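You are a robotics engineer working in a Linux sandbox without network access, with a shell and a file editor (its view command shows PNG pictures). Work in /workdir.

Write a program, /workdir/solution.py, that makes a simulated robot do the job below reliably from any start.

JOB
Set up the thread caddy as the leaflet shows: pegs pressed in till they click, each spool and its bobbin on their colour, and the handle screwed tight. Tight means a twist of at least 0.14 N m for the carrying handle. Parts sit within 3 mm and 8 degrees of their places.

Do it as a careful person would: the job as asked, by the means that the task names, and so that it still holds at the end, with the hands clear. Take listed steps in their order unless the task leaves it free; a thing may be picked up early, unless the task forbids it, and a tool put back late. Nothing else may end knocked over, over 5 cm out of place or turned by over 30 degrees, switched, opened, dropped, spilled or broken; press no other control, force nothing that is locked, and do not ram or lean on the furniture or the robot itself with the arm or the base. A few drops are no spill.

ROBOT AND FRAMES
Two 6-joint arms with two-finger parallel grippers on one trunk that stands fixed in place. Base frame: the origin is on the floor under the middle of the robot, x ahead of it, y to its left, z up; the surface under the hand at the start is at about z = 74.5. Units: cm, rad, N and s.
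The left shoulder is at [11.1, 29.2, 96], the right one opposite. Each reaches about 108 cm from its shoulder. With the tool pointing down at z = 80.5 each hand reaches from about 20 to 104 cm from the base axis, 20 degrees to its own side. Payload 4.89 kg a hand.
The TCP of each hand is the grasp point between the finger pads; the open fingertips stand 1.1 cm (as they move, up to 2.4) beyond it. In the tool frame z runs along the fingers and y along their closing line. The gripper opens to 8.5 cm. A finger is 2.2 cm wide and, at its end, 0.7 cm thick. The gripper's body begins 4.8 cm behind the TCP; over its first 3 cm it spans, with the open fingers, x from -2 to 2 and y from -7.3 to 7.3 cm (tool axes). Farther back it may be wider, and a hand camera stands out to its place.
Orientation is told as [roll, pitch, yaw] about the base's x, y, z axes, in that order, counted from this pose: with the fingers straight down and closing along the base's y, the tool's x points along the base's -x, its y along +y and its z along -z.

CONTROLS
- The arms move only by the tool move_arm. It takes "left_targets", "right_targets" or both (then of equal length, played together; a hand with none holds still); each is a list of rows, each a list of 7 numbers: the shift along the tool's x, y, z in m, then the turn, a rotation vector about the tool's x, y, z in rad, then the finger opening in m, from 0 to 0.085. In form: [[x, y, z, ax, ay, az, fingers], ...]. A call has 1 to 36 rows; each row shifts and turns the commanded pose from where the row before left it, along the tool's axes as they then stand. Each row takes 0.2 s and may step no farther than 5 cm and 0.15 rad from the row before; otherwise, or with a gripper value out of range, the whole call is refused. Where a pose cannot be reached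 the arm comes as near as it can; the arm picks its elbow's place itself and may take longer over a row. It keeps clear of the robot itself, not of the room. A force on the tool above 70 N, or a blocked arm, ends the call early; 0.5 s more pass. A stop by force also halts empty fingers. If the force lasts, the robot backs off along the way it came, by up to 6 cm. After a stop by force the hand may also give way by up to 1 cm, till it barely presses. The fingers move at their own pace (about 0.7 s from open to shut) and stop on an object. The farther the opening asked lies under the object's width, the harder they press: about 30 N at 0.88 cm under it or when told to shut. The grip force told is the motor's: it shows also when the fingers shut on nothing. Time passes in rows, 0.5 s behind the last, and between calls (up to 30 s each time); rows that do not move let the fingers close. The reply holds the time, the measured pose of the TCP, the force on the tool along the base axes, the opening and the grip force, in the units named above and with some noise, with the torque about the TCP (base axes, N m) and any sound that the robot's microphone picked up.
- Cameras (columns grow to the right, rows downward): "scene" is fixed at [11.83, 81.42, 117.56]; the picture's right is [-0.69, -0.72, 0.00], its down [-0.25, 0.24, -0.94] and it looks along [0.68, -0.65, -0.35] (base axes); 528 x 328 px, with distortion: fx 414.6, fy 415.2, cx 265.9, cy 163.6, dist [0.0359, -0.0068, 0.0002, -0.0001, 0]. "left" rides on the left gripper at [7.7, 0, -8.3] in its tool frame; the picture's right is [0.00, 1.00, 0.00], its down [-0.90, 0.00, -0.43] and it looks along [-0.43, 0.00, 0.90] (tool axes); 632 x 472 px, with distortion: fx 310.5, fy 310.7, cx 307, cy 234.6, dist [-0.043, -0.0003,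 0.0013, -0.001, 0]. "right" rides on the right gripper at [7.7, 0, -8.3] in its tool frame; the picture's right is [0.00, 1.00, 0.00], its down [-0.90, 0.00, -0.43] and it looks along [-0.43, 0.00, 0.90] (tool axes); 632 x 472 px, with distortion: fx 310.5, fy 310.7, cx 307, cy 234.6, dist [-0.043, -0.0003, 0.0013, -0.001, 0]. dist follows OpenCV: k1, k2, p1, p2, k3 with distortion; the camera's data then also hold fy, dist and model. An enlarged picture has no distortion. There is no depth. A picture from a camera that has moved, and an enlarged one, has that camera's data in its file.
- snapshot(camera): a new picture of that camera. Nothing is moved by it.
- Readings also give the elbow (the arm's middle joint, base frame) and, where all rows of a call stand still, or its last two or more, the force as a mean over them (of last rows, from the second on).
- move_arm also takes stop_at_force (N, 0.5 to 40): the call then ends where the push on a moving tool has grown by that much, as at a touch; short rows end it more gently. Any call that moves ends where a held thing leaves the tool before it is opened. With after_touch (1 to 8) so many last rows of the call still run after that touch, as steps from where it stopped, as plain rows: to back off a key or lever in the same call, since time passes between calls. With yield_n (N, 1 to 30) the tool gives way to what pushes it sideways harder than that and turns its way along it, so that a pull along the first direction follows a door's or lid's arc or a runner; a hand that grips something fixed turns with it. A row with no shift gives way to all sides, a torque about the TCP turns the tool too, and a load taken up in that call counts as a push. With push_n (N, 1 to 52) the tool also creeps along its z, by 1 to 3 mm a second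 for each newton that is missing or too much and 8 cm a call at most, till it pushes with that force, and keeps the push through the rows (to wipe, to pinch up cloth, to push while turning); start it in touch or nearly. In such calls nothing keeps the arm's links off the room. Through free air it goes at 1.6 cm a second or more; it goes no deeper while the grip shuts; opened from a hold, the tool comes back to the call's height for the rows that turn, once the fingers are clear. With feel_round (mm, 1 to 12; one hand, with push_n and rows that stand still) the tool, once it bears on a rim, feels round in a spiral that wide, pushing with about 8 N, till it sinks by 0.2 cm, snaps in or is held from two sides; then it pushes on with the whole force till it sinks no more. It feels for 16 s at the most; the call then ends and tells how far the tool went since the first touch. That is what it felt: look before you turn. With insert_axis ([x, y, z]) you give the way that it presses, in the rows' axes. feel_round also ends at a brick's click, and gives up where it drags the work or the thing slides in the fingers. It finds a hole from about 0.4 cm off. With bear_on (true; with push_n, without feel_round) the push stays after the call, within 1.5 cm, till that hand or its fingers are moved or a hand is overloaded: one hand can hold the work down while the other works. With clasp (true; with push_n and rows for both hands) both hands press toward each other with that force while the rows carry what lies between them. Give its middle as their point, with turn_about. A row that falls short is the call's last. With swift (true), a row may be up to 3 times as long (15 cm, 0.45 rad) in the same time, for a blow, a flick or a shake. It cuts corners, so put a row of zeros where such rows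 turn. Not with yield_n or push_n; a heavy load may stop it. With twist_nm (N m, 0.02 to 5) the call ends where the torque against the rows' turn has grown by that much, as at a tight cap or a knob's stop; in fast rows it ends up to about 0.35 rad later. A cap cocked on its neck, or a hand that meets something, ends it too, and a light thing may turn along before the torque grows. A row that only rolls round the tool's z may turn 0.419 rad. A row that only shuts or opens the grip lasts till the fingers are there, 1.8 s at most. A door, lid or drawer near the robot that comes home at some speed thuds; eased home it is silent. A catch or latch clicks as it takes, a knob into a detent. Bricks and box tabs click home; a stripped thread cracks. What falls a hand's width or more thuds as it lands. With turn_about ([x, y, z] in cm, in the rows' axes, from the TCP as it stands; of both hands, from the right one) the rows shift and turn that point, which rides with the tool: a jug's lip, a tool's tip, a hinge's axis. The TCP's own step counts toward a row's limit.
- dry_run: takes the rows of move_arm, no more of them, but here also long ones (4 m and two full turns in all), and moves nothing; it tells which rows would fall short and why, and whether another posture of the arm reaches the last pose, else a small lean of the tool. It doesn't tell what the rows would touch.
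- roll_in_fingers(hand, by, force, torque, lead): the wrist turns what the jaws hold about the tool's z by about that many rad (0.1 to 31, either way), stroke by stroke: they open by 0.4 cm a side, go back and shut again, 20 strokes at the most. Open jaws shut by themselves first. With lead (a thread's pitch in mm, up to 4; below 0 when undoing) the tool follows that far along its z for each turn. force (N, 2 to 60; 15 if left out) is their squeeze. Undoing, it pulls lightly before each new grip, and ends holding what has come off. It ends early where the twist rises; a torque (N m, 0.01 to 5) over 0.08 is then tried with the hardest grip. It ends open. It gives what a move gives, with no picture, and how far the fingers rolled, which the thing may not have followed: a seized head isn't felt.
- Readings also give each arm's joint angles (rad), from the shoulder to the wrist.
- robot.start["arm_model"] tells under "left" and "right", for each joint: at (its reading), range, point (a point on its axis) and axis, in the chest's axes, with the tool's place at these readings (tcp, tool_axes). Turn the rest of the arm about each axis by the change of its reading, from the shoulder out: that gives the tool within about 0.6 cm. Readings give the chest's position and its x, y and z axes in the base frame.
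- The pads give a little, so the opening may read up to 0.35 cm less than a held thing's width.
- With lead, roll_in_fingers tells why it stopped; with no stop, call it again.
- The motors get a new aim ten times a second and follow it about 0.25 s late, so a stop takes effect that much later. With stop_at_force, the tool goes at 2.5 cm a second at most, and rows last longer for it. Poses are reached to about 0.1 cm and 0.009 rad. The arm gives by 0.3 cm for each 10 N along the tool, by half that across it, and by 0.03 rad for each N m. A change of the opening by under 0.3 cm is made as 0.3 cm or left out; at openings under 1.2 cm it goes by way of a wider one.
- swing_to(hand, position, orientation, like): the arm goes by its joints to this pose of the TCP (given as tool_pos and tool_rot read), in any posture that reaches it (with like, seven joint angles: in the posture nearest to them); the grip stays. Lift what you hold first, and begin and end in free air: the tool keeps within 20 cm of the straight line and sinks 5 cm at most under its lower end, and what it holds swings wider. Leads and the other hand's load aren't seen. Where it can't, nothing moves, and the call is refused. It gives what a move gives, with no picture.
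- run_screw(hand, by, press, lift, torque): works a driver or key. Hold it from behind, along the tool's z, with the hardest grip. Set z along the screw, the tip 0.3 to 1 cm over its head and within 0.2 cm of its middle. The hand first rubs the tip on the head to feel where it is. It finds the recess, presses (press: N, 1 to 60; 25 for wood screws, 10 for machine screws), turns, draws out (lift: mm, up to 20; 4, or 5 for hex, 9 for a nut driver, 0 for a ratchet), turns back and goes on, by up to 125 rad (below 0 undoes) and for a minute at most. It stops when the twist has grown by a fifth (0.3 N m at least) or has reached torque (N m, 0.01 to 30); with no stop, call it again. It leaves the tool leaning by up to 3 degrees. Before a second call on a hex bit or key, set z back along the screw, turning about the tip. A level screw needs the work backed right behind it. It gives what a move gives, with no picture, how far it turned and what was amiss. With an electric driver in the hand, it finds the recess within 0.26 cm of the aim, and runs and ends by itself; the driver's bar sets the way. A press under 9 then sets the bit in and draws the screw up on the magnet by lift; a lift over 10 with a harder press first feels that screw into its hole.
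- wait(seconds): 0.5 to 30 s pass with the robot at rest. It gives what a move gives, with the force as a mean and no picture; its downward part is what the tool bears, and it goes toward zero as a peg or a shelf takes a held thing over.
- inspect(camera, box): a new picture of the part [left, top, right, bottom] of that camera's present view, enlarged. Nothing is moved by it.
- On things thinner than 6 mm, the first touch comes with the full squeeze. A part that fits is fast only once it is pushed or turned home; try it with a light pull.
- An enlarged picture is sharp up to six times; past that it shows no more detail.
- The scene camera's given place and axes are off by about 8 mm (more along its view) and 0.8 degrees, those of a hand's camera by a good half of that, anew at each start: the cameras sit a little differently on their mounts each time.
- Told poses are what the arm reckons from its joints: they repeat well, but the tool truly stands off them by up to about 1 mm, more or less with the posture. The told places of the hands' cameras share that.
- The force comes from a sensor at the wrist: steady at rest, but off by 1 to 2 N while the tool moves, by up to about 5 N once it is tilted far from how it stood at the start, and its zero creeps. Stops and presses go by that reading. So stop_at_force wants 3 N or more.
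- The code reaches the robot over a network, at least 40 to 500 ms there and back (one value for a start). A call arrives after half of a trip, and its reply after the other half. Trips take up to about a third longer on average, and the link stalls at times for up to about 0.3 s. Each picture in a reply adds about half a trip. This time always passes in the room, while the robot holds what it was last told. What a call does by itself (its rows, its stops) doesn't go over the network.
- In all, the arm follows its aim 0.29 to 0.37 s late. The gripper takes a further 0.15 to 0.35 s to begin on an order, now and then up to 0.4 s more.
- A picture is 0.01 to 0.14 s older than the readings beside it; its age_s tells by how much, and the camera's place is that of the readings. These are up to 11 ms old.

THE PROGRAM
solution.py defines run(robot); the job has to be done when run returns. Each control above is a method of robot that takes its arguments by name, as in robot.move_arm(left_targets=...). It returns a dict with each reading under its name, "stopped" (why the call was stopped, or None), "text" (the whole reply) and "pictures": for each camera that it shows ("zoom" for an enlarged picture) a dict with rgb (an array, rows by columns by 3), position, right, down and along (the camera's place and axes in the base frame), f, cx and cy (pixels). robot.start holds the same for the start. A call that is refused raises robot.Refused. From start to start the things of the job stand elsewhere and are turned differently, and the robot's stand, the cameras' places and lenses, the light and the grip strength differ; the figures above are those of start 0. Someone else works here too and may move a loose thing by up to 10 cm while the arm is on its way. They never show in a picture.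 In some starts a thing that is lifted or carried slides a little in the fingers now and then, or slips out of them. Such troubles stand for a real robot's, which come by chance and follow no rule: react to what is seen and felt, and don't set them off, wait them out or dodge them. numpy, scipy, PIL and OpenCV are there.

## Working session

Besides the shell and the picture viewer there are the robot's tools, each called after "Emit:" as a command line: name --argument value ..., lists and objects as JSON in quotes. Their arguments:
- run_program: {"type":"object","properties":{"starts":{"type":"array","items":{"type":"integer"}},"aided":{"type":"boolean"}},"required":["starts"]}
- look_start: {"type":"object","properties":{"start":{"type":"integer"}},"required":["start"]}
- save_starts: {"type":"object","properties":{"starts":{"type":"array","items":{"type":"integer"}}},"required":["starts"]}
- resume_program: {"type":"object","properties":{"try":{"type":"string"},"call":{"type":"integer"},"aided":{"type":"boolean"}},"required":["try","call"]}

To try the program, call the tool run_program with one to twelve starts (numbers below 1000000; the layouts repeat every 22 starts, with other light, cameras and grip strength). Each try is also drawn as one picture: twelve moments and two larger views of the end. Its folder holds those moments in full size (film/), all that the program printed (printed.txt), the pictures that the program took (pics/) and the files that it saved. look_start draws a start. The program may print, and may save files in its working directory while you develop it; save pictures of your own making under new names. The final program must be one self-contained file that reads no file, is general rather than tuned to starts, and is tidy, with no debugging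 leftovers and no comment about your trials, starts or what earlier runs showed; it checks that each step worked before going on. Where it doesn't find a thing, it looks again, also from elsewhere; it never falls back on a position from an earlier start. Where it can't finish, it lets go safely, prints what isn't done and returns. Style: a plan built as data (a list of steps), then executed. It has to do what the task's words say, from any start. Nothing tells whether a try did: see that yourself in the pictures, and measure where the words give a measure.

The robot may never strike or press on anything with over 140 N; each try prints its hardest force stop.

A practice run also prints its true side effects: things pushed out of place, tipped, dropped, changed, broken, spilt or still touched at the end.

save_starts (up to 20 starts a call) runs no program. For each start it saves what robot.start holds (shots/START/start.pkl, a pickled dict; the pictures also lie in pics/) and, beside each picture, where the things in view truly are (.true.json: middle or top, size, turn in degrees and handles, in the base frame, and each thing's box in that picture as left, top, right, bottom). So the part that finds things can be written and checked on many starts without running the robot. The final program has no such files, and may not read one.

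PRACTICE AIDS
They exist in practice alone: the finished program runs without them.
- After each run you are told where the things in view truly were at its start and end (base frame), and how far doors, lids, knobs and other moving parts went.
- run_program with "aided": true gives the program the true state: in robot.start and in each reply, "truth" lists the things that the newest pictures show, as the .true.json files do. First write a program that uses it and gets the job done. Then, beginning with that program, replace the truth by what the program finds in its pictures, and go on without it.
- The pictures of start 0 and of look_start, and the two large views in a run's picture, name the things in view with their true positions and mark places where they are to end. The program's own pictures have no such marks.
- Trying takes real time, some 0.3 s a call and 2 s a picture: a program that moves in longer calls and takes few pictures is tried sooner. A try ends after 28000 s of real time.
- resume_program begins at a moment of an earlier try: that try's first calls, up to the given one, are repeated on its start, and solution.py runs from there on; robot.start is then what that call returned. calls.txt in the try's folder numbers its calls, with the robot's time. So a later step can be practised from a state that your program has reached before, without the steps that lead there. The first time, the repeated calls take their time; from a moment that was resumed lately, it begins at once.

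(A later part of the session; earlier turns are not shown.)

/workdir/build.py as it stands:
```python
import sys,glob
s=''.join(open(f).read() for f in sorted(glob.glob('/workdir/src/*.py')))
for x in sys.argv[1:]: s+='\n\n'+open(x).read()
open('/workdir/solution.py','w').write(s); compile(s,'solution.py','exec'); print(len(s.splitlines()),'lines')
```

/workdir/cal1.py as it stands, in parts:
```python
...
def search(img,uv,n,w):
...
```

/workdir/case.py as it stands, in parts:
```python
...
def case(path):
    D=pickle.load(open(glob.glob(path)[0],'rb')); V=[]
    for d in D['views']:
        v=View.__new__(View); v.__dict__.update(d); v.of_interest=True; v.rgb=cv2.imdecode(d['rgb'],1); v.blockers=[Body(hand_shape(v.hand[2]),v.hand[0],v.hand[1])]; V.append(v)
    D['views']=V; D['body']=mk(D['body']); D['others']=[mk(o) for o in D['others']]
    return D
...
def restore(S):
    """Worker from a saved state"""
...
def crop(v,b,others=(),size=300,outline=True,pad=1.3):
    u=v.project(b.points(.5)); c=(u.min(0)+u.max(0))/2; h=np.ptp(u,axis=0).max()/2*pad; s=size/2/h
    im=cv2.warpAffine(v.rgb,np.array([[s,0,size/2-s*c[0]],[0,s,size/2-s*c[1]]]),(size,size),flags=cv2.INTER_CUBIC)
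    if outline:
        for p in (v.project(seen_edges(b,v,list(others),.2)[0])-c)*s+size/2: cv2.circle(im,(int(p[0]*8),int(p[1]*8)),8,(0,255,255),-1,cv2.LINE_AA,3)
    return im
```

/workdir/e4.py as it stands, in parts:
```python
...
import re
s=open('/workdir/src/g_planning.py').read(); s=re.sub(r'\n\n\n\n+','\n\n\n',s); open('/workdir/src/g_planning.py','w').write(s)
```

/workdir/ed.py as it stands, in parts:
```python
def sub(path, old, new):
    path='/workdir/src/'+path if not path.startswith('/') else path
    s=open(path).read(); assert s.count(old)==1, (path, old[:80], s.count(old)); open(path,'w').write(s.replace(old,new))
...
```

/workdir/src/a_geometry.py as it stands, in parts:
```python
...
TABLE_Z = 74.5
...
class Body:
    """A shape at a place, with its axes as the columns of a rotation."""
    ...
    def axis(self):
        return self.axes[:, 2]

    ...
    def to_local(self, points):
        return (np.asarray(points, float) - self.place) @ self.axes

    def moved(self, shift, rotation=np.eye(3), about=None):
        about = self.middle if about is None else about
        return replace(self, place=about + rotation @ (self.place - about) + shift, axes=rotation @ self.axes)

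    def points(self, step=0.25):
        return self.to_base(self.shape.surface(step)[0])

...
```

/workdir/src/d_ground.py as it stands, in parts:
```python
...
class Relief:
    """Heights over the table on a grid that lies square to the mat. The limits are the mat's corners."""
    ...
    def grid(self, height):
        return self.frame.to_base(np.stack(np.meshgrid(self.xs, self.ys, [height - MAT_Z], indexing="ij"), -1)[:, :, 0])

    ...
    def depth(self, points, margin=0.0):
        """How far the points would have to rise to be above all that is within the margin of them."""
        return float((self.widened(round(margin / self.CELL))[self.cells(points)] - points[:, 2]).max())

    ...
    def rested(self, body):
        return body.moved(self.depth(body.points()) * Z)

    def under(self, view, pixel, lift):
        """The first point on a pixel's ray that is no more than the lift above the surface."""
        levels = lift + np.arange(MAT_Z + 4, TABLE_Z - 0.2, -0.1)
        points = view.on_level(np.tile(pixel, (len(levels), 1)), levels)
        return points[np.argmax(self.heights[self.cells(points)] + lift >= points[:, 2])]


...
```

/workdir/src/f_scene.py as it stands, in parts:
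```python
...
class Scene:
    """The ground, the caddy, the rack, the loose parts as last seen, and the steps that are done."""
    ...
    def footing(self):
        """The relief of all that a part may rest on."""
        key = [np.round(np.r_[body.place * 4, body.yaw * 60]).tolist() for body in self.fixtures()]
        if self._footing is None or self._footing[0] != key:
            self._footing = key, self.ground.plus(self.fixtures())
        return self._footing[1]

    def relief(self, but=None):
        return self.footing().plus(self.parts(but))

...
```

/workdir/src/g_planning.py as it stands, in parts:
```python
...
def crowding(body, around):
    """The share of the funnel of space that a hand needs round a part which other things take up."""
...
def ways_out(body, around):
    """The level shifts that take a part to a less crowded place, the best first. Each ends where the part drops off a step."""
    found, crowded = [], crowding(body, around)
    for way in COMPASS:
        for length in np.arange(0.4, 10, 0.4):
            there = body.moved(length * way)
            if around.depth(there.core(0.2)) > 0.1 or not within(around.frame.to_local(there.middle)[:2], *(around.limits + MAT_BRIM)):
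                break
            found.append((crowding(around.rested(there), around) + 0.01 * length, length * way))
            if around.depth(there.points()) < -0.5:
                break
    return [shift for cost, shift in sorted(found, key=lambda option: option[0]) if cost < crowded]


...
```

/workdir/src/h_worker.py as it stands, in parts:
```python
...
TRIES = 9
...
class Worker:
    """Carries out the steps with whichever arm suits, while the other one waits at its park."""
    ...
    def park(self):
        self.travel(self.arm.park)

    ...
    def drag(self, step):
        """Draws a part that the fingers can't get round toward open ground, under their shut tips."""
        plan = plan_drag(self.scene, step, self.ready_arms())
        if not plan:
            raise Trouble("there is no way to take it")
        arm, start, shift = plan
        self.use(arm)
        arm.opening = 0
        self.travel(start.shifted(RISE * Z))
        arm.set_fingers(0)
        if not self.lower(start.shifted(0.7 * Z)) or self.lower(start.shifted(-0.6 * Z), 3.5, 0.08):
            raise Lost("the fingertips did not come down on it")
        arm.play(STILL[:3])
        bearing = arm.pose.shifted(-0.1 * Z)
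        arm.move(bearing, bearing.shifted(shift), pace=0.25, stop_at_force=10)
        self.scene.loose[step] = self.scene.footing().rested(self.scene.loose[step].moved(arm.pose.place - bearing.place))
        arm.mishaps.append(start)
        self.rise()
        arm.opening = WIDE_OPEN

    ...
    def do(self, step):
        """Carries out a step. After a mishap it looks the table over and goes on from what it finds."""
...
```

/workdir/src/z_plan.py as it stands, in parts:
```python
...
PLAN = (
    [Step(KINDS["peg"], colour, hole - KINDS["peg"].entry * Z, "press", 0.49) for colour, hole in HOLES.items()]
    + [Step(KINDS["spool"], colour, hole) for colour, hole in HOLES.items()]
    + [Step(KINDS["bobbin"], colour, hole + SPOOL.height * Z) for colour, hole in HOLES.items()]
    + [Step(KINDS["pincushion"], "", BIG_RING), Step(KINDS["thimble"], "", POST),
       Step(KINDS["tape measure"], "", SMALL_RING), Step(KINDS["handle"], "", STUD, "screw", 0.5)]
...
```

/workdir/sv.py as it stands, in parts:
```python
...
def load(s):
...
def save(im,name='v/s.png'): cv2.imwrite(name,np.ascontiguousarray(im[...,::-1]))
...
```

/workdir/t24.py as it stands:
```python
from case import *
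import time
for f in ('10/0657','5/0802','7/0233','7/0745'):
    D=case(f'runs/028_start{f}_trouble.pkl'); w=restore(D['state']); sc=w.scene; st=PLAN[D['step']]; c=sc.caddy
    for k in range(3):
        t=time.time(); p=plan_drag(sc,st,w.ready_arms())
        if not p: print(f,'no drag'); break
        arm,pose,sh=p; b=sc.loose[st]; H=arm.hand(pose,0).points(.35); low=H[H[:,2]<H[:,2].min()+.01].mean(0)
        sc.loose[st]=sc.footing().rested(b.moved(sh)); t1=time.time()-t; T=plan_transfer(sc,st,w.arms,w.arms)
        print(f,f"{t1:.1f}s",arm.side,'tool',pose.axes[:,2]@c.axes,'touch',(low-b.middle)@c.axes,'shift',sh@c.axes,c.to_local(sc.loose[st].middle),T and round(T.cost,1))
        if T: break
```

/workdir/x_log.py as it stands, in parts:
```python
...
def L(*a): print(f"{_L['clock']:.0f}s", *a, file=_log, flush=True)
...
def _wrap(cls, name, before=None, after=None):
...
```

```bash
cd /workdir && export OMP_NUM_THREADS=1 OPENBLAS_NUM_THREADS=1 && cat > e12.py <<'E'
from ed import *
sub('src/d_ground.py','''    def under(self, view''','''    def sunk(self, body):
        """The body let down onto what is under it; unlike a rested one, it doesn't climb a wall that it grazes."""
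        return body.moved(min(self.depth(body.points()), 0) * Z)

    def under(self, view''')
sub('src/g_planning.py','crowding(around.rested(there), around)','crowding(around.sunk(there), around)')
sub('src/h_worker.py','self.scene.footing().rested(self.scene.loose[step].moved(arm.pose.place - bearing.place))','self.scene.footing().sunk(self.scene.loose[step].moved(arm.pose.place - bearing.place))')
E
cat ed.py; python e12.py; cat sv.py | head -20; python t24.py
```

```text
def sub(path, old, new):
    path='/workdir/src/'+path if not path.startswith('/') else path
    s=open(path).read(); assert s.count(old)==1, (path, old[:80], s.count(old)); open(path,'w').write(s.replace(old,new))
def func(path, name, new):
    """replace def name (at any indent) up to the next def/class/comment at the same or lower indent"""
    import re
    path='/workdir/src/'+path; L=open(path).read().split('\n')
    idx=[i for i,l in enumerate(L) if re.match(r'\s*def '+name+r'\(',l)]; assert len(idx)==1,(name,idx)
    i=idx[0]; ind=len(L[i])-len(L[i].lstrip()); j=i+1
    while j<len(L) and (not L[j].strip() or len(L[j])-len(L[j].lstrip())>ind): j+=1
    while not L[j-1].strip(): j-=1
    L[i:j]=new.strip('\n').split('\n') if new else []; open(path,'w').write('\n'.join(L))
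from dev import *
def load(s):
    D=pickle.load(open(f'/workdir/data/survey{s}.pkl','rb'))
    out={'truth':D['truth'],'start':D['start']}
    for side in('right','left'):
        d=D[side]
        for k in('cal','tiles'):
            L=[]
            for dd,p,R in d[k]:
                v=View.__new__(View); v.__dict__.update(dd); v.__dict__.pop('_smoothed',0); v.of_interest=True; v.blockers=[Body(hand_shape(8.5),p,R)]; v.remount(d['mount']); L.append(v)
            out[side+'_'+k]=L
        w=np.median([guess_white(v.rgb) for v in out[side+'_cal']],0)
        for v in out[side+'_cal']+out[side+'_tiles']: v.white=w
        out[side+'_caddy']=Body(CADDY,*d['caddy'])
    return out
def grid(ims,cols,w=None):
    if w: ims=[cv2.resize(i,(w,int(i.shape[0]*w/i.shape[1])),interpolation=cv2.INTER_AREA) for i in ims]
    ims=list(ims)+[np.zeros_like(ims[0])]*(-len(ims)%cols)
    return np.vstack([np.hstack(ims[i:i+cols]) for i in range(0,len(ims),cols)])
def save(im,name='v/s.png'): cv2.imwrite(name,np.ascontiguousarray(im[...,::-1]))
10/0657 0.4s left tool [ 0.  0. -1.] touch [-0.  -0.   0.6] shift [-2.34  0.55 -0.  ] [-3.73  3.49  4.43] 1.4
5/0802 0.5s right tool [-0.07 -0.13 -0.99] touch [0.   0.   1.05] shift [-0.78 -0.19 -0.  ] [-2.03 -7.81  4.88] None
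5/0802 0.3s right tool [-0.15  0.   -0.99] touch [0.   0.   1.05] shift [-1.55 -0.38 -0.  ] [-3.58 -8.19  4.7 ] 12.5
7/0233 0.3s right tool [-0.15  0.   -0.99] touch [0.08 0.37 0.35] shift [0.78 0.19 0.  ] [-13.66  -7.72   2.06] 13.1
7/0745 0.2s right tool [ 0.14  0.04 -0.99] touch [ 0.   -0.    1.04] shift [-1.64  2.27 -0.  ] [-5.92 -5.98  3.04] 11.7Traceback (most recent call last):
  File "/workdir/e12.py", line 2, in <module>
    sub('src/d_ground.py','''    def under(self, view''','''    def sunk(self, body):
    ~~~^^^^^^^^^^^^^^^^^^^^^^^^^^^^^^^^^^^^^^^^^^^^^^^^^^^^^^^^^^^^^^^^^^^^^^^^^^^^^^
            """The body let down onto what is under it; unlike a rested one, it doesn't climb a wall that it grazes."""
            ^^^^^^^^^^^^^^^^^^^^^^^^^^^^^^^^^^^^^^^^^^^^^^^^^^^^^^^^^^^^^^^^^^^^^^^^^^^^^^^^^^^^^^^^^^^^^^^^^^^^^^^^^^^
            return body.moved(min(self.depth(body.points()), 0) * Z)
            ^^^^^^^^^^^^^^^^^^^^^^^^^^^^^^^^^^^^^^^^^^^^^^^^^^^^^^^^
    
    
        def under(self, view''')
        ^^^^^^^^^^^^^^^^^^^^^^^^
  File "/workdir/ed.py", line 3, in sub
    s=open(path).read(); assert s.count(old)==1, (path, old[:80], s.count(old)); open(path,'w').write(s.replace(old,new))
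      ~~~~^^^^^^
FileNotFoundError: [Errno 2] No such file or directory: '/workdir/src/src/d_ground.py'
```

```bash
cd /workdir && export OMP_NUM_THREADS=1 OPENBLAS_NUM_THREADS=1 && sed -i "s#'src/#'#" e12.py && python e12.py && python t24.py
```

```text
10/0657 0.4s left tool [ 0.  0. -1.] touch [-0.  -0.   0.6] shift [-2.34  0.55 -0.  ] [-3.73  3.49  4.43] 1.4
5/0802 0.4s right tool [-0.07 -0.13 -0.99] touch [0.   0.   1.05] shift [-0.78 -0.19 -0.  ] [-2.03 -7.81  4.88] None
5/0802 0.3s right tool [-0.15  0.   -0.99] touch [0.   0.   1.05] shift [-1.55 -0.38 -0.  ] [-3.58 -8.19  4.7 ] 12.5
7/0233 0.3s right tool [-0.15  0.   -0.99] touch [0.08 0.37 0.35] shift [-0.79  0.12 -0.  ] [-15.22  -7.79   0.33] 7.1
7/0745 0.2s right tool [ 0.14  0.04 -0.99] touch [ 0.   -0.    1.04] shift [-1.64  2.27 -0.  ] [-5.92 -5.98  3.04] 11.7
```

```bash
cd /workdir && export OMP_NUM_THREADS=1 OPENBLAS_NUM_THREADS=1 && cat > t25.py <<'E'
from case import *
ims=[]
for f in ('10/0657','5/0802','7/0233','7/0745'):
    D=case(f'runs/028_start{f}_trouble.pkl'); w=restore(D['state']); sc=w.scene; st=PLAN[D['step']]; c=sc.caddy
    b=sc.loose[st]; ar=sc.relief(but=st)
    print(f, c.to_local(b.middle), b.axis@c.axes, 'crowd', crowding(b,ar), D['state']['n'])
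    for s in ways_out(b,ar)[:6]: print('   ', s@c.axes, crowding(ar.sunk(b.moved(s)),ar))
    ims+= [crop(v,b,size=300,pad=3.5 if st.kind.name!='peg' else 1.5) for v in D['views']]
save(grid(ims,4))
E
python t25.py
```

```text
10/0657 [-1.39  2.94  4.43] [-0. -0.  1.] crowd 0.15208333333333332 657
    [-2.34  0.55 -0.  ] 0.0625
    [-2.37 -0.38 -0.  ] 0.06458333333333334
    [-1.95  0.46 -0.  ] 0.07083333333333333
    [-1.97 -0.32 -0.  ] 0.07291666666666667
    [-1.58 -0.26 -0.  ] 0.08333333333333333
    [-2.04 -1.26 -0.  ] 0.07604166666666666
5/0802 [-1.25 -7.62  4.87] [0.58 0.82 0.01] crowd 0.17708333333333334 802
    [-2.33 -0.57 -0.  ] 0.06354166666666666
    [-1.94 -0.48 -0.  ] 0.071875
    [-2.26 -1.66 -0.  ] 0.06666666666666667
    [-1.55 -0.38 -0.  ] 0.08541666666666667
    [-1.93 -1.42 -0.  ] 0.07916666666666666
    [-1.61 -1.19 -0.  ] 0.08541666666666667
7/0233 [-14.43  -7.91   0.33] [0.2  0.98 0.02] crowd 0.059375 233
    [-0.79  0.12 -0.  ] 0.017708333333333333
    [-0.68  0.42 -0.  ] 0.020833333333333332
    [-0.71  0.97 -0.  ] 0.017708333333333333
    [-0.78 -0.19 -0.  ] 0.022916666666666665
    [-1.02  0.63 -0.  ] 0.022916666666666665
    [-0.94  1.29 -0.  ] 0.019791666666666666
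7/0745 [-4.28 -8.24  3.04] [-0.87  0.49  0.  ] crowd 0.17083333333333334 745
    [-1.64  2.27 -0.  ] 0.034375
    [-1.88  2.59 -0.  ] 0.0375
    [-1.41  1.94 -0.  ] 0.046875
    [-2.05  1.26 -0.  ] 0.05
    [-1.7   1.05 -0.  ] 0.05416666666666667
    [-1.17  1.62 -0.  ] 0.05625
```

View /workdir/v/s.png

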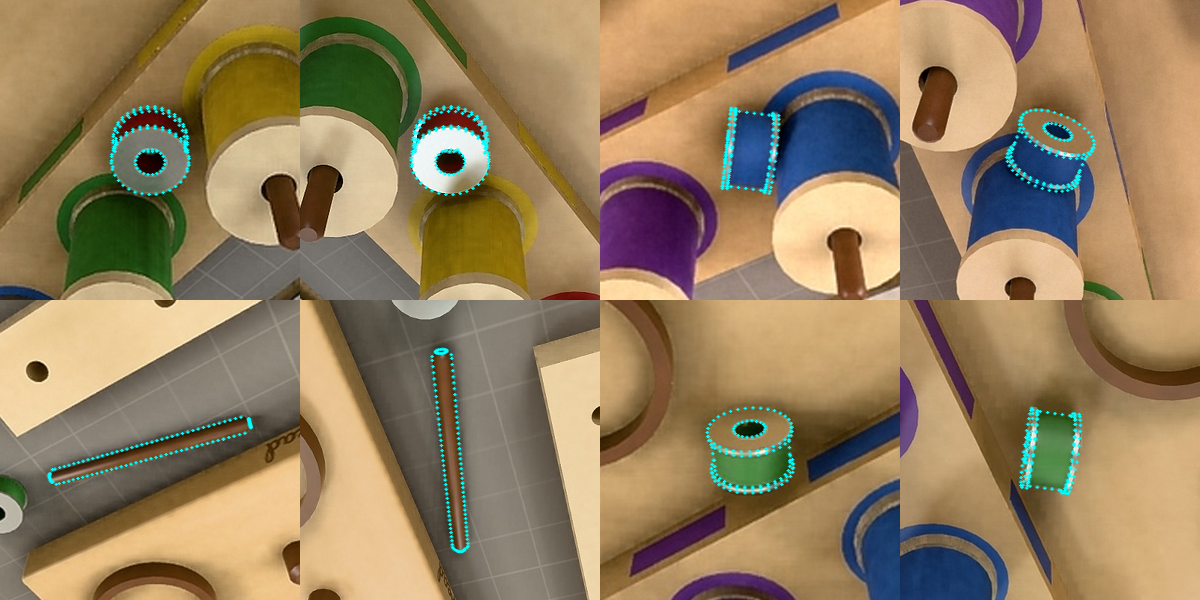

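```bash
cd /workdir && export OMP_NUM_THREADS=1 OPENBLAS_NUM_THREADS=1 && cat > mkres.py <<'E'
import pickle,base64,sys,glob,re
S=[]
for f in sys.argv[1:]:
    D=pickle.load(open(f,'rb')); n=int(re.search(r'start(\d+)',f).group(1))
    st=pickle.load(open(glob.glob(f'shots/*{n}/start.pkl')[0] if not glob.glob(f'shots/{n}/start.pkl') else f'shots/{n}/start.pkl','rb'))
    S.append(dict(state=D['state'],step=D['step'],arm_model=st['arm_model'])); print(f,D['state']['n'])
open('x_res.py','w').write('import base64\n_S=pickle.loads(base64.b64decode(%r))\n'%base64.b64encode(pickle.dumps(S)).decode()+'''
def _mk(b): return None if b is None else Body(globals()[b[0]],b[1],b[2],b[3])
def _drag(s, r, b, step): L(' dragged to', s.scene.caddy.to_local(s.scene.loose[step].middle), 'from', b)
_wrap(Worker, 'drag', lambda s, step: s.scene.caddy.to_local(s.scene.loose[step].middle), _drag)
def _run(robot):
    global TRIES; TRIES = 4
    start = dict(robot.start); pics = {}
    for side in ('left', 'right'):
        rep = robot.snapshot(camera=side); pics[side] = rep['pictures'][side]
    start.update(robot.wait(seconds=.5)); start['pictures'] = pics
    D = min(_S, key=lambda D: sum(np.linalg.norm(a['pose'][0] - start[sd + '_tool_pos']) for a, sd in zip(D['state']['arms'], ('left', 'right'))))
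    S = D['state']; start['arm_model'] = D['arm_model']; robot.start = start
    w = Worker(robot, PLAN); c = w.scene = Scene(PLAN, _mk(S['caddy'])); c.rack = _mk(S['rack'])
    c.ground = Relief(_mk(S['frame']), (cv2.imdecode(S['heights'], -1) / 100 + TABLE_Z).astype(np.float32), S['limits'])
    c.loose = {PLAN[k]: _mk(b) for k, b in S['loose'].items()}; c.done = [PLAN[k] for k in S['done']]
    for a, d in zip(w.arms, S['arms']):
        a.mount, a.white, a.opening = d['mount'], d['white'], d['opening']
        if a.side == S['arm']: w.arm = a
    w.surveyed_for = PLAN[D['step']]
    w.do(PLAN[D['step']]); w.park()
''')
E
ls shots | head -30 | tr '\n' ' '; python mkres.py runs/028_start10/0657_trouble.pkl runs/028_start5/0802_trouble.pkl runs/028_start7/0233_trouble.pkl runs/028_start7/0745_trouble.pkl; python build.py x_log.py x_res.py; sed -n '231,235p' runs/028_start7/calls.txt | cut -c1-150; head -3 runs/028_start7/calls.txt | cut -c1-200
```

```text
0 1 10 11 12 13 14 15 16 17 18 19 2 20 21 22 23 3 4 5 6 7 8 9 runs/028_start10/0657_trouble.pkl 657
runs/028_start5/0802_trouble.pkl 802
runs/028_start7/0233_trouble.pkl 233
runs/028_start7/0745_trouble.pkl 745
2295 lines
231 527.2 s inspect
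232 531.6 s move_arm
233 531.9 s inspect
234 544.1 s move_arm
235 547.5 s move_arm
1 3.8 s move_arm
2 6.5 s move_arm
3 10.3 s move_arm
```

Emit:
resume_program --try "028_start7" --call 233 --aided true

```text
start 7: the program crashed; ended at 534 s after 3 calls; force stops 0; side effects: none; picture: runs/029_start7/film.png
truly, at the start (base frame, cm): red spool middle [82.2, 24.6, 77.4], turned -17.0 degrees; red bobbin middle [57.1, -28.4, 75.8], turned 176.0 degrees; yellow spool middle [62.9, 4.7, 77.4], turned 158.0 degrees; yellow bobbin middle [60.3, -40.8, 75.8], turned 63.0 degrees; green spool middle [69.4, 14.8, 77.4], turned 140.0 degrees; green bobbin middle [62.2, -26.0, 75.8], turned 142.0 degrees; blue spool middle [68.2, 2.1, 77.4], turned -55.0 degrees; blue bobbin middle [51.0, -30.6, 75.5], turned 95.0 degrees; purple spool middle [70.1, 27.1, 77.4], turned 16.0 degrees; purple bobbin middle [75.7, -39.8, 75.8], turned 136.0 degrees; pincushion middle [96.2, 8.1, 77.1], turned -137.0 degrees; thimble middle [60.9, -34.2, 76.4], turned -130.0 degrees; tape measure middle [78.5, -48.8, 76.3], turned -178.0 degrees; spool peg middle [63.9, -2.7, 79.4], turned -104.0 degrees; spool peg middle [62.8, -7.0, 79.4], turned -104.0 degrees; spool peg middle [61.8, -11.4, 79.4], turned -104.0 degrees
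truly, at the end (base frame, cm): red spool middle [82.2, 24.6, 77.4], turned -17.0 degrees; red bobbin middle [57.1, -28.4, 75.8], turned 176.0 degrees; yellow spool middle [62.9, 4.7, 77.4], turned 158.0 degrees; yellow bobbin middle [60.3, -40.8, 75.8], turned 63.0 degrees; green spool middle [69.4, 14.8, 77.4], turned 140.0 degrees; green bobbin middle [62.2, -26.0, 75.8], turned 142.0 degrees; blue spool middle [68.2, 2.1, 77.4], turned -55.0 degrees; blue bobbin middle [51.0, -30.6, 75.4], turned 96.0 degrees; purple spool middle [70.1, 27.1, 77.4], turned 16.0 degrees; pincushion middle [96.2, 8.1, 77.1], turned -137.0 degrees; thimble middle [60.9, -34.2, 76.4], turned -130.0 degrees; spool peg middle [83.3, -4.7, 81.5], turned -164.0 degrees; spool peg middle [81.9, -10.3, 81.5], turned -148.0 degrees; spool peg middle [79.2, -21.6, 81.5], turned -148.0 degrees; spool peg middle [64.7, -20.3, 75.5], turned -25.0 degrees; carrying handle middle [85.5, 12.9, 76.8], turned 63.0 degrees
^^^^^^^^^
  File "solution.py", line 2285, in _run
    start.update(robot.wait(seconds=.5)); start['pictures'] = pics
                 ~~~~~~~~~~^^^^^^^^^^^^
  File "solution.py", line 2181, in g
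    sd = _L['w'].arm.side
         ^^^^^^^^^^^
AttributeError: 'NoneType' object has no attribute 'arm'

Traceback (most recent call last):
  File "solution.py", line 2271, in run
    w = _L['w']; print('done', len(w.scene.done) if w.scene else None, f"real {time.time() - _L['t0']:.0f} cpu {time.process_time():.0f}"); import resource; L({k: round(x) for k, x in _L['T'].items()}, 'rss', resource.getrusage(0).ru_maxrss // 1024)
                                                    ^^^^^^^
AttributeError: 'NoneType' object has no attribute 'scene'
```

```bash
cd /workdir && sed -i 's/start.update(robot.wait(seconds=.5))/start.update(robot.r.wait(seconds=.5))/' mkres.py x_res.py && python build.py x_log.py x_res.py
```

```text
2295 lines
```

Emit:
resume_program --try "028_start7" --call 233 --aided true

```text
start 7: the program ran to its end; ended at 701 s after 52 calls; force stops 0; side effects: none; picture: runs/030_start7/film.png
truly, at the start (base frame, cm): red spool middle [82.2, 24.6, 77.4], turned -17.0 degrees; red bobbin middle [57.1, -28.4, 75.8], turned 176.0 degrees; yellow spool middle [62.9, 4.7, 77.4], turned 158.0 degrees; yellow bobbin middle [60.3, -40.8, 75.8], turned 63.0 degrees; green spool middle [69.4, 14.8, 77.4], turned 140.0 degrees; green bobbin middle [62.2, -26.0, 75.8], turned 142.0 degrees; blue spool middle [68.2, 2.1, 77.4], turned -55.0 degrees; blue bobbin middle [51.0, -30.6, 75.5], turned 95.0 degrees; purple spool middle [70.1, 27.1, 77.4], turned 16.0 degrees; purple bobbin middle [75.7, -39.8, 75.8], turned 136.0 degrees; pincushion middle [96.2, 8.1, 77.1], turned -137.0 degrees; thimble middle [60.9, -34.2, 76.4], turned -130.0 degrees; tape measure middle [78.5, -48.8, 76.3], turned -178.0 degrees; spool peg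 middle [63.9, -2.7, 79.4], turned -104.0 degrees; spool peg middle [62.8, -7.0, 79.4], turned -104.0 degrees; spool peg middle [61.8, -11.4, 79.4], turned -104.0 degrees
truly, at the end (base frame, cm): red spool middle [82.2, 24.6, 77.4], turned -17.0 degrees; red bobbin middle [57.1, -28.4, 75.8], turned 176.0 degrees; yellow spool middle [62.9, 4.7, 77.4], turned 158.0 degrees; yellow bobbin middle [60.3, -40.8, 75.8], turned 63.0 degrees; green spool middle [69.4, 14.8, 77.4], turned 140.0 degrees; green bobbin middle [62.2, -26.0, 75.8], turned 142.0 degrees; blue spool middle [68.2, 2.1, 77.4], turned -55.0 degrees; blue bobbin middle [51.0, -30.6, 75.4], turned 96.0 degrees; purple bobbin middle [75.7, -39.8, 75.8], turned 136.0 degrees; pincushion middle [96.2, 8.1, 77.1], turned -137.0 degrees; thimble middle [60.9, -34.2, 76.4], turned -130.0 degrees; spool peg middle [83.3, -4.7, 81.5], turned -164.0 degrees; spool peg middle [81.9, -10.3, 81.5], turned -148.0 degrees; spool peg middle [80.5, -16.0, 81.5], turned -108.0 degrees; spool peg middle [79.2, -21.6, 81.5], turned -148.0 degrees; spool peg middle [77.8, -27.2, 81.5], turned -76.0 degrees
done 5 real 459 cpu 83
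```

```bash
cd /workdir; cut -c1-220 runs/030*/log.txt | head -70
```

```text
0s == peg of the purple hole call 2 real 6
571s  look r moved [ 0.02 -0.04 -0.04] err[ 0.01  0.   -0.01] tilt 89.7/90 e 0.89
571s  pick r>lie[9.1 h4.0 p5.1/0.0 q0.0/0.0] lean -1.57 grip 7.0,0.14 at [-14.4  -7.9   0.3] ax [-0.2  -0.98  0.  ] z 77.81
606s  there e 0.93 [-0.04  0.03  0.01]
614s    call 10 move {'stop_a': 3.5} z 77.69 F [0.7 0.5 0.8] Mz 0.03 gap 1.43 TOUCH 
617s  there e 0.83 [-0.02  0.03  0.  ]
625s  load 17 shift(tool) [-0.03  0.05 -0.  ] turn [-0.0, -0.009] sup 0.75 err[ 0.03 -0.01 -0.08] tilt 89.5/90
629s    call 19 move {'stop_a': 3.5} z 77.67 F [ 0.7 -0.5  1. ] Mz 0.03 gap 0.54 TOUCH 
645s  look r moved [-0.08 -0.    0.01]  e 0.86
645s  pick r[11.3 h3.0 p3.2/0.9 q5.2/0.6] lean 0.63 grip 3.9,0.14 at [ -5.3 -32.1   0.3] ax [ 1.   -0.06  0.  ] z 77.61
652s  there e 0.87 [ 0.02 -0.01  0.02]
660s    call 30 move {'stop_a': 3.5} z 77.5 F [ 0.5 -1.2  2.1] Mz -0.14 gap 3.26 TOUCH 
663s  there e 0.86 [ 0.   -0.02  0.03]
671s  load 37 shift(tool) [ 0.01  0.03 -0.01] turn [-0.001, 0.004] sup 0.87 err[ 0.05  0.03 -0.03] tilt 0.3/0
671s  caddy [0.   0.05 0.  ] yaw 0.002 sup 0.94
673s  load 39 shift(tool) [ 0.02  0.   -0.01] turn [0.001, 0.004] sup 0.93 err[ 0.07 -0.   -0.02] tilt 0.5/0
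673s  caddy [-0.   -0.02  0.  ] yaw -0.000 sup 0.94
679s    call 41 move {'stop_a': 7} z 83.24 F [ 1.   0.8 -0.9] Mz -0.07 gap 0.54 TOUCH 
681s  seated, off [0.04 0.03 0.49]
692s    call 47 move {'stop_a': 5} z 88.24 F [ 0.5 -0.4  0.9] Mz 0.01 gap 0.0 TOUCH 
695s    call 48 move {'push_n': 20} z 87.7 F [ 1.3  0.8 18.6] Mz 0.02 gap 0.0  heard: snap
701s {'snap': 3, 'move': 355, 'insp': 15} rss 296
```

```bash
cd /workdir && cat > x_force.py <<'E'
_choose = Worker.choose; _F = [1]
def _choose2(s, step):
    t = _choose(s, step)
    if _F: _F.pop(); return None
    return t
Worker.choose = _choose2
E
python build.py x_log.py x_res.py x_force.py
```

```text
2303 lines
```

Emit:
resume_program --try "028_start7" --call 233 --aided true

```text
start 7: the program ran to its end; ended at 725 s after 43 calls; force stops 0; side effects: none; picture: runs/031_start7/film.png
truly, at the start (base frame, cm): red spool middle [82.2, 24.6, 77.4], turned -17.0 degrees; red bobbin middle [57.1, -28.4, 75.8], turned 176.0 degrees; yellow spool middle [62.9, 4.7, 77.4], turned 158.0 degrees; yellow bobbin middle [60.3, -40.8, 75.8], turned 63.0 degrees; green spool middle [69.4, 14.8, 77.4], turned 140.0 degrees; green bobbin middle [62.2, -26.0, 75.8], turned 142.0 degrees; blue spool middle [68.2, 2.1, 77.4], turned -55.0 degrees; blue bobbin middle [51.0, -30.6, 75.5], turned 95.0 degrees; purple spool middle [70.1, 27.1, 77.4], turned 16.0 degrees; purple bobbin middle [75.7, -39.8, 75.8], turned 136.0 degrees; pincushion middle [96.2, 8.1, 77.1], turned -137.0 degrees; thimble middle [60.9, -34.2, 76.4], turned -130.0 degrees; tape measure middle [78.5, -48.8, 76.3], turned -178.0 degrees; spool peg middle [63.9, -2.7, 79.4], turned -104.0 degrees; spool peg middle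 [62.8, -7.0, 79.4], turned -104.0 degrees; spool peg middle [61.8, -11.4, 79.4], turned -104.0 degrees
truly, at the end (base frame, cm): red spool middle [82.2, 24.6, 77.4], turned -17.0 degrees; red bobbin middle [57.1, -28.4, 75.8], turned 176.0 degrees; yellow spool middle [62.9, 4.7, 77.4], turned 158.0 degrees; yellow bobbin middle [60.3, -40.8, 75.8], turned 63.0 degrees; green spool middle [69.4, 14.8, 77.4], turned 140.0 degrees; green bobbin middle [62.2, -26.0, 75.8], turned 142.0 degrees; blue spool middle [68.2, 2.1, 77.4], turned -55.0 degrees; blue bobbin middle [51.0, -30.6, 75.4], turned 96.0 degrees; purple bobbin middle [75.7, -39.8, 75.8], turned 136.0 degrees; pincushion middle [96.2, 8.1, 77.1], turned -137.0 degrees; thimble middle [60.9, -34.2, 76.4], turned -130.0 degrees; spool peg middle [83.3, -4.7, 81.5], turned -164.0 degrees; spool peg middle [81.9, -10.3, 81.5], turned -148.0 degrees; spool peg middle [80.5, -16.0, 81.5], turned -108.0 degrees; spool peg middle [79.2, -21.6, 81.5], turned -148.0 degrees; spool peg middle [77.8, -27.3, 81.5], turned 166.0 degrees
done 5 real 479 cpu 134
```

Emit:
resume_program --try "028_start10" --call 657 --aided true

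```text
start 10: the program ran to its end; ended at 1588 s after 65 calls; force stops 0; side effects: none; picture: runs/032_start10/film.png
truly, at the start (base frame, cm): red spool middle [54.4, 29.1, 77.4], turned 108.0 degrees; red bobbin middle [75.8, -18.2, 75.8], turned 60.0 degrees; yellow spool middle [50.7, 21.8, 77.4], turned 18.0 degrees; yellow bobbin middle [58.9, -19.6, 75.8], turned -148.0 degrees; green spool middle [56.5, 44.0, 77.4], turned 85.0 degrees; green bobbin middle [77.0, -29.6, 75.8], turned 115.0 degrees; blue spool middle [46.5, 33.1, 77.4], turned 77.0 degrees; blue bobbin middle [61.1, 6.7, 75.8], turned -171.0 degrees; purple spool middle [64.0, 43.8, 77.4], turned 83.0 degrees; purple bobbin middle [67.2, -6.9, 75.8], turned -93.0 degrees; pincushion middle [75.2, 40.1, 77.2], turned 4.0 degrees; thimble middle [80.5, -5.0, 76.4], turned 124.0 degrees; tape measure middle [87.5, -21.7, 76.3], turned -14.0 degrees; spool peg middle [54.5, 17.6, 79.4], turned -77.0 degrees; spool peg middle [55.5, 13.2, 79.4], turned -77.0 degrees; spool peg middle [56.5, 8.8, 79.4], turned -77.0 degrees
truly, at the end (base frame, cm): red spool middle [72.7, 24.5, 81.2], turned 63.0 degrees; red bobbin middle [72.5, 24.5, 84.0], turned -69.0 degrees; yellow spool middle [74.0, 18.8, 81.2], turned -99.0 degrees; yellow bobbin middle [58.9, -19.6, 75.8], turned -148.0 degrees; green spool middle [75.3, 13.2, 81.2], turned -94.0 degrees; green bobbin middle [77.0, -29.6, 75.8], turned 115.0 degrees; blue spool middle [76.6, 7.5, 81.2], turned 36.0 degrees; blue bobbin middle [60.3, 8.5, 75.8], turned 164.0 degrees; purple spool middle [77.9, 1.8, 81.2], turned 80.0 degrees; purple bobbin middle [67.2, -6.9, 75.8], turned -93.0 degrees; pincushion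 middle [75.2, 40.1, 77.2], turned 4.0 degrees; thimble middle [80.5, -5.0, 76.4], turned 124.0 degrees; tape measure middle [87.5, -21.7, 76.3], turned -14.0 degrees; spool peg middle [72.6, 24.5, 81.6], turned -1.0 degrees; spool peg middle [74.0, 18.8, 81.6], turned -31.0 degrees; spool peg middle [75.3, 13.2, 81.6], turned -61.0 degrees
done 11 real 2950 cpu 149
```

```bash
cd /workdir; for r in 031 032; do cut -c1-200 runs/$r*/log.txt | grep -v -e ' there ' -e ' caddy ' -e ' load ' | head -50; done
```

```text
0s == peg of the purple hole call 2 real 5
571s  look r moved [ 0.02 -0.04 -0.04] err[ 0.01  0.   -0.01] tilt 89.7/90 e 0.89
613s    call 10 move {'stop_a': 3.5} z 78.35 F [0.4 0.  1.2] Mz 0.02 gap 0.0 TOUCH 
618s  dragged to [-15.27  -7.81   0.28] from [-14.41  -7.94   0.29]
657s  look r moved [ 0.41 -0.13  0.  ] err[ 0.01  0.   -0.02] tilt 89.8/90 e 0.89
657s  pick r[17.0 h3.5 p8.4/0.9 q5.2/0.6] lean 0.63 grip 5.5,0.14 at [-14.8  -7.8   0.3] ax [-0.2  -0.98 -0.  ] z 77.60
682s    call 21 move {'stop_a': 3.5} z 77.54 F [0.3 0.1 0.7] Mz 0.01 gap 1.53 TOUCH 
703s    call 32 move {'stop_a': 7} z 84.87 F [0.6 0.6 1.7] Mz -0.05 gap 0.54 TOUCH 
704s  seated, off [-0.03 -0.01  0.47]
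716s    call 38 move {'stop_a': 5} z 88.27 F [ 0.9 -0.1  1.4] Mz 0.01 gap 0.0 TOUCH 
718s    call 39 move {'push_n': 20} z 87.78 F [ 0.3  0.6 20. ] Mz 0.01 gap 0.0  heard: snap
725s {'snap': 3, 'move': 330, 'insp': 11} rss 271
0s == red bobbin call 2 real 2319
1407s  look l moved [ 0.03  0.   -0.  ] err[-0.02 -0.01  0.03] tilt 0.0/0 e 0.78
1432s  look r moved [0.07 0.03 0.  ] err[0.05 0.02 0.03] tilt 0.0/0 e 0.77
1452s    call 15 move {'stop_a': 3.5} z 82.57 F [0.3 1.7 0.7] Mz 0.0 gap 0.0 TOUCH 
1459s  dragged to [-3.65  3.55  4.43] from [-1.28  2.94  4.43]
1482s  look l moved [-0.01 -0.01 -0.  ] err[-0.07 -0.02  0.04] tilt 89.5/90 e 0.81
1482s  look l moved [-0.17  1.51 -1.39] err[-0.07 -0.02  0.04] tilt 89.5/90 e 0.81
1482s  pick l>up[12.8 h5.5 p3.2/0.5 q4.1/1.1] lean -1.10 grip 1.1,0.2 at [-3.5  5.1  3. ] ax [-1.    0.02 -0.01] z 79.98
1523s    call 31 move {'stop_a': 3.5} z 79.61 F [-1.   0.6  1.6] Mz 0.0 gap 4.84 TOUCH 
1540s    call 40 move {'stop_a': 3.5} z 77.78 F [-0.5  0.3  0.7] Mz 0.11 gap 1.92 TOUCH 
1553s  look l moved [0.02 0.06 0.  ] err[ 0.   -0.07  0.  ] tilt 0.0/0 e 0.83
1553s  pick l[0.0 h0.0 p0.0/0.0 q0.0/0.0] lean 0.00 grip 1.1,0.95 at [-4.3 23.6  0.6] ax [-0. -0.  1.] z 77.78
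1578s    call 59 move {'stop_a': 7} z 85.97 F [-1.2 -0.3  2.2] Mz 0.02 gap 1.92 TOUCH 
1580s  seated, off [-0.12 -0.03 -0.08]
1584s  done err[ 0.15 -0.07  0.03] tilt 0.0/0
1588s {'snap': 2, 'move': 465, 'insp': 20} rss 351
```

```bash
cd /workdir; cat src/c_vision.py
```

```text
# ---------------------------------------------------------------- pictures

# The hue, saturation and value of each paint, in a picture where the mat is an even grey.
GREY = 120.0
PAINTS = {"red": ((-3, 13), (0.5, 1), (30, 400)), "yellow": ((45, 62), (0.5, 1), (40, 400)),
          "green": ((85, 155), (0.33, 1), (30, 400)), "blue": ((203, 232), (0.36, 1), (35, 400)),
          "purple": ((255, 295), (0.33, 1), (35, 400)), "cushion": ((-18, -6), (0.5, 1), (50, 400)),
          "pink": ((-38, -10), (0.2, 0.48), (75, 400)), "brown": ((12, 30), (0.38, 1), (25, 130)),
          "varnish": ((12, 39), (0.38, 1), (25, 130)), "wood": ((31, 52), (0.17, 0.62), (105, 400)),
          "metal": ((-180, 180), (0, 0.14), (0, 400)), "shine": ((-180, 180), (0, 0.16), (172, 400)),
          "printed": ((-38, 62), (0.2, 0.85), (30, 400)), "no button": ((-180, 180), (0.26, 1), (0, 400)),
          "glossy": ((3, 32), (0.22, 1), (25, 150)), "grey": ((-180, 180), (0, 0.05), (50, 180))}


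def ramp(values, low, high):
    return np.clip((values - low) / (high - low), 0, 1)


def square(size):
    return np.ones((size, size), np.uint8)


def guess_white(rgb):
    """The gains that make a picture's large grey areas neutral and of a set brightness."""
    pixels = rgb[::4, ::4].reshape(-1, 3).astype(float)
    top = pixels.max(1)
    grey = pixels[(top > 60) & (top < 185) & (np.ptp(pixels, axis=1) < 0.27 * top)]
    return np.median(grey, 0) / GREY if len(grey) > 200 else np.ones(3)


def sample(image, pixels):
    """The image's values at these pixels, which may have any leading shape."""
    flat = pixels.reshape(-1, 2).astype(np.float32)
    width = 512
    padded = np.zeros((-(-len(flat) // width) * width or width, 2), np.float32)
    padded[:len(flat)] = flat
    values = cv2.remap(image, padded.reshape(-1, width, 2), None, cv2.INTER_LINEAR, borderMode=cv2.BORDER_REPLICATE)
    return values.reshape((-1,) + image.shape[2:])[:len(flat)].reshape(pixels.shape[:-1] + image.shape[2:])


class View:
    """A picture with its camera. The mount is how far the camera sits off its told place and axes."""

    def __init__(self, picture, mount=np.zeros(6), blockers=(), white=np.ones(3)):
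        u, _, v = np.linalg.svd(np.array([picture["right"], picture["down"], picture["along"]], float).T)
        self.told_eye, self.told_axes = np.array(picture["position"], float), u @ v
        self.focal = np.array([picture["f"], picture.get("fy", picture["f"])], float)
        self.centre = np.array([picture["cx"], picture["cy"]], float)
        self.dist = np.array(picture.get("dist", np.zeros(5)), float)
        self.rgb = picture["rgb"]
        self.size = np.array(self.rgb.shape[1::-1])
        self.blockers, self.white = list(blockers), white
        self.of_interest = True
        self.remount(mount)

    def remount(self, mount):
        self.eye = self.told_eye + self.told_axes @ mount[:3]
        self.axes = self.told_axes @ turn(mount[3:])

    def project(self, points):
        q = (points - self.eye) @ self.axes
        u, v = np.moveaxis(np.clip(q[..., :2] / np.maximum(q[..., 2:], 1e-3), -1.8, 1.8), -1, 0)
        k1, k2, p1, p2, k3 = self.dist
        r2 = u * u + v * v
        radial = 1 + r2 * (k1 + r2 * (k2 + r2 * k3))
        return self.centre + self.focal * np.stack([u * radial + 2 * p1 * u * v + p2 * (r2 + 2 * u * u),
                                                    v * radial + 2 * p2 * u * v + p1 * (r2 + 2 * v * v)], -1)

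    def rays(self, pixels):
        flat = (np.reshape(pixels, (-1, 1, 2)) - self.centre) / self.focal
        ideal = cv2.undistortPoints(flat, np.eye(3), self.dist).reshape(-1, 2)
        return unit(np.c_[ideal, np.ones(len(ideal))] @ self.axes.T)

    def on_level(self, pixels, height):
        rays = self.rays(pixels)
        return self.eye + rays * ((height - self.eye[2]) / np.minimum(rays[:, 2], -0.05))[:, None]

    def frames(self, points, margin=3):
        return within(self.project(points), margin, self.size - 1 - margin)

    def shows(self, points, bodies=()):
        seen = self.frames(points)
        seen[seen] = ~hidden(points[seen], self.eye, list(bodies) + self.blockers)
        return seen

    def pixel_size(self, point):
        return float((point - self.eye) @ self.axes[:, 2] / self.focal[0])

    def smoothed(self, sigma):
        """The picture, white balanced and blurred by about so many pixels."""
        return self._smoothed(2 ** (round(2 * np.log2(max(sigma, 0.5))) / 2))

    @functools.lru_cache(maxsize=10)
    def _smoothed(self, sigma):
        return cv2.GaussianBlur(self.rgb * (1 / self.white).astype(np.float32), (0, 0), sigma)

    def likeness(self, paint):
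        """How much each pixel looks like the paint, from 0 to 1."""
        hue, saturation, value = cv2.split(cv2.cvtColor(self.smoothed(1), cv2.COLOR_RGB2HSV))
        hues, saturations, values = PAINTS[paint]
        hue[hue > sum(hues) / 2 + 180] -= 360
        shares = [ramp(channel, low - soft, low) * ramp(channel, high + soft, high) for channel, (low, high), soft
                  in ((hue, hues, 6), (saturation, saturations, 0.12), (value, values, 20))]
        return shares[0] * shares[1] * shares[2]

    def grain(self, sigma):
        """At each pixel, the doubled direction across any edge, as a vector that is long where the edge is clear."""
        return self._grain(max(1, round(sigma)))

    @functools.lru_cache(maxsize=8)
    def _grain(self, sigma):
        dx, dy = (cv2.Sobel(self.smoothed(sigma), -1, *order, scale=sigma / 8) for order in ((1, 0), (0, 1)))
        xx, yy, xy = ((a * b) @ np.ones(3, np.float32) for a, b in ((dx, dx), (dy, dy), (dx, dy)))
        return cv2.GaussianBlur(np.dstack([xx - yy, 2 * xy]) / (xx + yy + 7.0 ** 2)[..., None], (0, 0), sigma)

    def compare(self, earlier_views):
        """Narrows the interest to where this picture differs from the earlier one that was taken from the same place."""
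        corners = self.size * np.array([[0.2, 0.2], [0.8, 0.2], [0.8, 0.8], [0.2, 0.8]])
        marks = self.on_level(corners, MAT_Z + 1)
        for earlier in earlier_views:
            if np.linalg.norm(earlier.eye - self.eye) < 1 and np.abs(earlier.project(marks) - corners).max() < 40:
                warp = cv2.getPerspectiveTransform(earlier.project(marks).astype(np.float32), corners.astype(np.float32))
                old = cv2.warpPerspective(earlier.smoothed(1), warp, self.size.tolist(), self.smoothed(1).copy(),
                                          borderMode=cv2.BORDER_TRANSPARENT)
                old, new = np.log(old + 20), np.log(self.smoothed(1) + 20)
                old += np.median((new - old)[::4, ::4], (0, 1))
                changed = np.maximum(new - cv2.dilate(old, square(3)), cv2.erode(old, square(3)) - new).max(2) > 0.2
                self.of_interest = cv2.dilate(cv2.erode(changed.astype(np.uint8), square(3)), square(13)) > 0

    def focus(self, point, radius):
        """Narrows the interest to what shows within a radius of a point."""
        centre = np.rint(self.project(point)).astype(int).tolist()
        self.of_interest = cv2.circle(np.zeros(self.rgb.shape[:2], np.uint8), centre, int(radius / self.pixel_size(point)), 1, -1) > 0


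@dataclass
class Edges:
    """Model edge points, the directions across them, and how far off the picture's edges lie."""

    points: np.ndarray
    across: np.ndarray
    offsets: np.ndarray
    weights: np.ndarray


def match_edges(view, points, directions, reach):
    """Looks across each model edge point, up to the reach, for the likeliest edge in the picture."""
    across = unit(np.cross(directions, points - view.eye))
    pixel = view.pixel_size(points.mean(0))
    reach = max(reach, 2.5 * pixel)
    step = max(0.7 * pixel, reach / 12)
    offsets = step * np.arange(-int(reach / step) - 2, int(reach / step) + 3)
    image = view.smoothed(max(0.8, 0.7 * step / pixel))
    line = points[:, None] + offsets[:, None] * across[:, None]
    profile = sum(sample(image, view.project(line + k * step * directions[:, None])) for k in (-1.5, 0, 1.5)) / 3
    slope = np.linalg.norm(profile[:, 2:] - profile[:, :-2], axis=2)
    before, here, after = slope[:, :-2], slope[:, 1:-1], slope[:, 2:]
    strength = here ** 2 / (here ** 2 + 8.0 ** 2) * ((here >= before) & (here > after))
    best = (strength * here ** 0.25 * np.exp(-(offsets[2:-2] / reach) ** 2)).argmax(1)
    at = np.arange(len(points)), best
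    fine = 0.5 * (before - after)[at] / np.minimum((before - 2 * here + after)[at], -1e-6)
    return Edges(points, across, offsets[2:-2][best] + step * np.clip(fine, -1, 1), strength[at])


def seen_edges(body, view, others, step):
    points, directions = body.edges(view.eye, step)
    seen = view.shows(points, [body] + list(others))
    seen &= np.linalg.norm(np.cross(directions, unit(points - view.eye)), axis=1) > 0.2
    return points[seen], directions[seen]


def robust_solve(rows, offsets, weights, scale, so_far, spreads):
    """The small change that best explains the offsets, with the total change held near zero by its spreads."""
    change = np.zeros(rows.shape[1])
    weights = weights * min(1.0, 40 / max(weights.sum(), 1e-6)) / max(0.015, scale / 2) ** 2
    for width in (3 * scale, 2 * scale, scale, scale):
        w = weights / (1 + ((offsets - rows @ change) / width) ** 2) ** 2
        change = np.linalg.solve(rows.T @ (rows * w[:, None]) + np.diag(spreads ** -2.0),
                                 rows.T @ (w * offsets) - so_far / spreads ** 2)
    return change


def fit(body, views, others, spreads, reaches=(0.25, 0.15, 0.08, 0.05, 0.04), frame=np.eye(3), step=0.2, pivot=None):
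    """Moves a body until its edges lie on those of the pictures.

    The spreads say how far it may shift along and turn about the frame's axes; it turns about the pivot, a
    point of its own. Gives the body and the share of its visible edges that the pictures bear out.
    """
    spreads, so_far, support = np.array(spreads, float), np.zeros(6), 0.0
    for reach in reaches:
        outlines = [(view, *seen_edges(body, view, others, step)) for view in views]
        found = [match_edges(*outline, reach) for outline in outlines if len(outline[1]) >= 8]
        if not found:
            return body, 0.0
        about = body.middle if pivot is None else body.to_base(pivot)
        rows = np.concatenate([np.c_[e.across @ frame, np.cross(e.points - about, e.across) @ frame] for e in found])
        offsets, weights = np.concatenate([e.offsets for e in found]), np.concatenate([e.weights for e in found])
        scale = max(reach / 2, 0.6 * min(view.pixel_size(body.middle) for view in views))
        change = robust_solve(rows, offsets, weights, scale, so_far, spreads)
        so_far += change
        body = body.moved(frame @ change[:3], turn(frame @ change[3:]), about)
        support = float(np.mean(weights * (np.abs(offsets - rows @ change) < 1.5 * scale)))
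    return body, support


def seen_paints(body, view, others, step):
    """For each of the body's paints: points spread evenly over what shows of it, and how much that is.

    Metal has a colour of its own only where it mirrors the ceiling.
    """
    points, paints, normals = body.shape.surface(step)
    points, normals = body.to_base(points), normals @ body.axes.T
    rays = unit(view.eye - points)
    facing = (rays * normals).sum(1)
    mirrors_up = 2 * facing * normals[:, 2] - rays[:, 2] > 0.2
    seen = (facing > 0.1) & (paints != "hole") & ((paints != "metal") | mirrors_up)
    seen[seen] = view.shows(points[seen], [body] + list(others))
    for paint in sorted(set(paints[seen])):
        mine = seen & (paints == paint)
        area = np.cumsum(facing[mine])
        chosen = np.searchsorted(area, area[-1] * spread(min(len(area), 50), 1))
        yield body.colour if paint == "thread" else paint, points[mine][chosen], area[-1]


def thinned(points, most):
    return points[np.linspace(0, len(points) - 1, min(most, len(points))).astype(int)]


def paint_match(body, views, others, shifts=np.zeros((1, 3))):
    """For each of the body's paints and each shift, how well the pictures agree.

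    A thread has to show; of the other paints, a mere sliver doesn't count.
    """
    shares = {body.colour: [(np.full(len(shifts), 0.08), 0.5)]} if body.colour else {}
    for view in views:
        for paint, points, area in seen_paints(body, view, others, 0.25 if body.shape.size < 9 else 0.4):
            found = sample(view.likeness(paint), view.project(points + shifts[:, None])).mean(1)
            shares.setdefault(paint, []).append((found, area))
    areas = {paint: sum(area for _, area in seen) for paint, seen in shares.items()}
    means = [sum(found * area for found, area in seen) / areas[paint] for paint, seen in shares.items()
             if paint == body.colour or areas[paint] > 0.04 * sum(areas.values())]
    return np.array(means or [np.zeros(len(shifts))])


def edge_match(view, points, directions, shifts, blur):
    """For each shift and model edge point, how well an edge of the picture runs along it there."""
    u, v = unit(view.project(points + 0.01 * directions) - view.project(points)).T
    grain = sample(view.grain(blur / view.pixel_size(points.mean(0))), view.project(points + shifts[:, None]))
    return grain[..., 0] * (v * v - u * u) - grain[..., 1] * 2 * u * v


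def slide(body, views, others, shifts, blur=0.1):
    """Tries the body at each shift. Gives it where its edges and paints agree best with the pictures, and how well."""
    agreement = []
    for view in views:
        points, directions = (thinned(a, 110) for a in seen_edges(body, view, others, 0.25))
        if len(points) >= 8:
            agreement.append(edge_match(view, points, directions, shifts, blur))
    if not agreement:
        return body, 0.0
    scores = 0.6 * np.concatenate(agreement, 1).mean(1) + 0.4 * paint_match(body, views, others, shifts).mean(0)
    return body.moved(shifts[scores.argmax()]), float(scores.max())


def disc(radius, step, first=X, second=Y):
    """Shifts that fill a disc."""
    line = step * np.arange(-int(radius / step), int(radius / step) + 1)
    a, b = (grid.ravel() for grid in np.meshgrid(line, line))
    inside = np.hypot(a, b) <= radius
    return np.outer(a[inside], first) + np.outer(b[inside], second)
```

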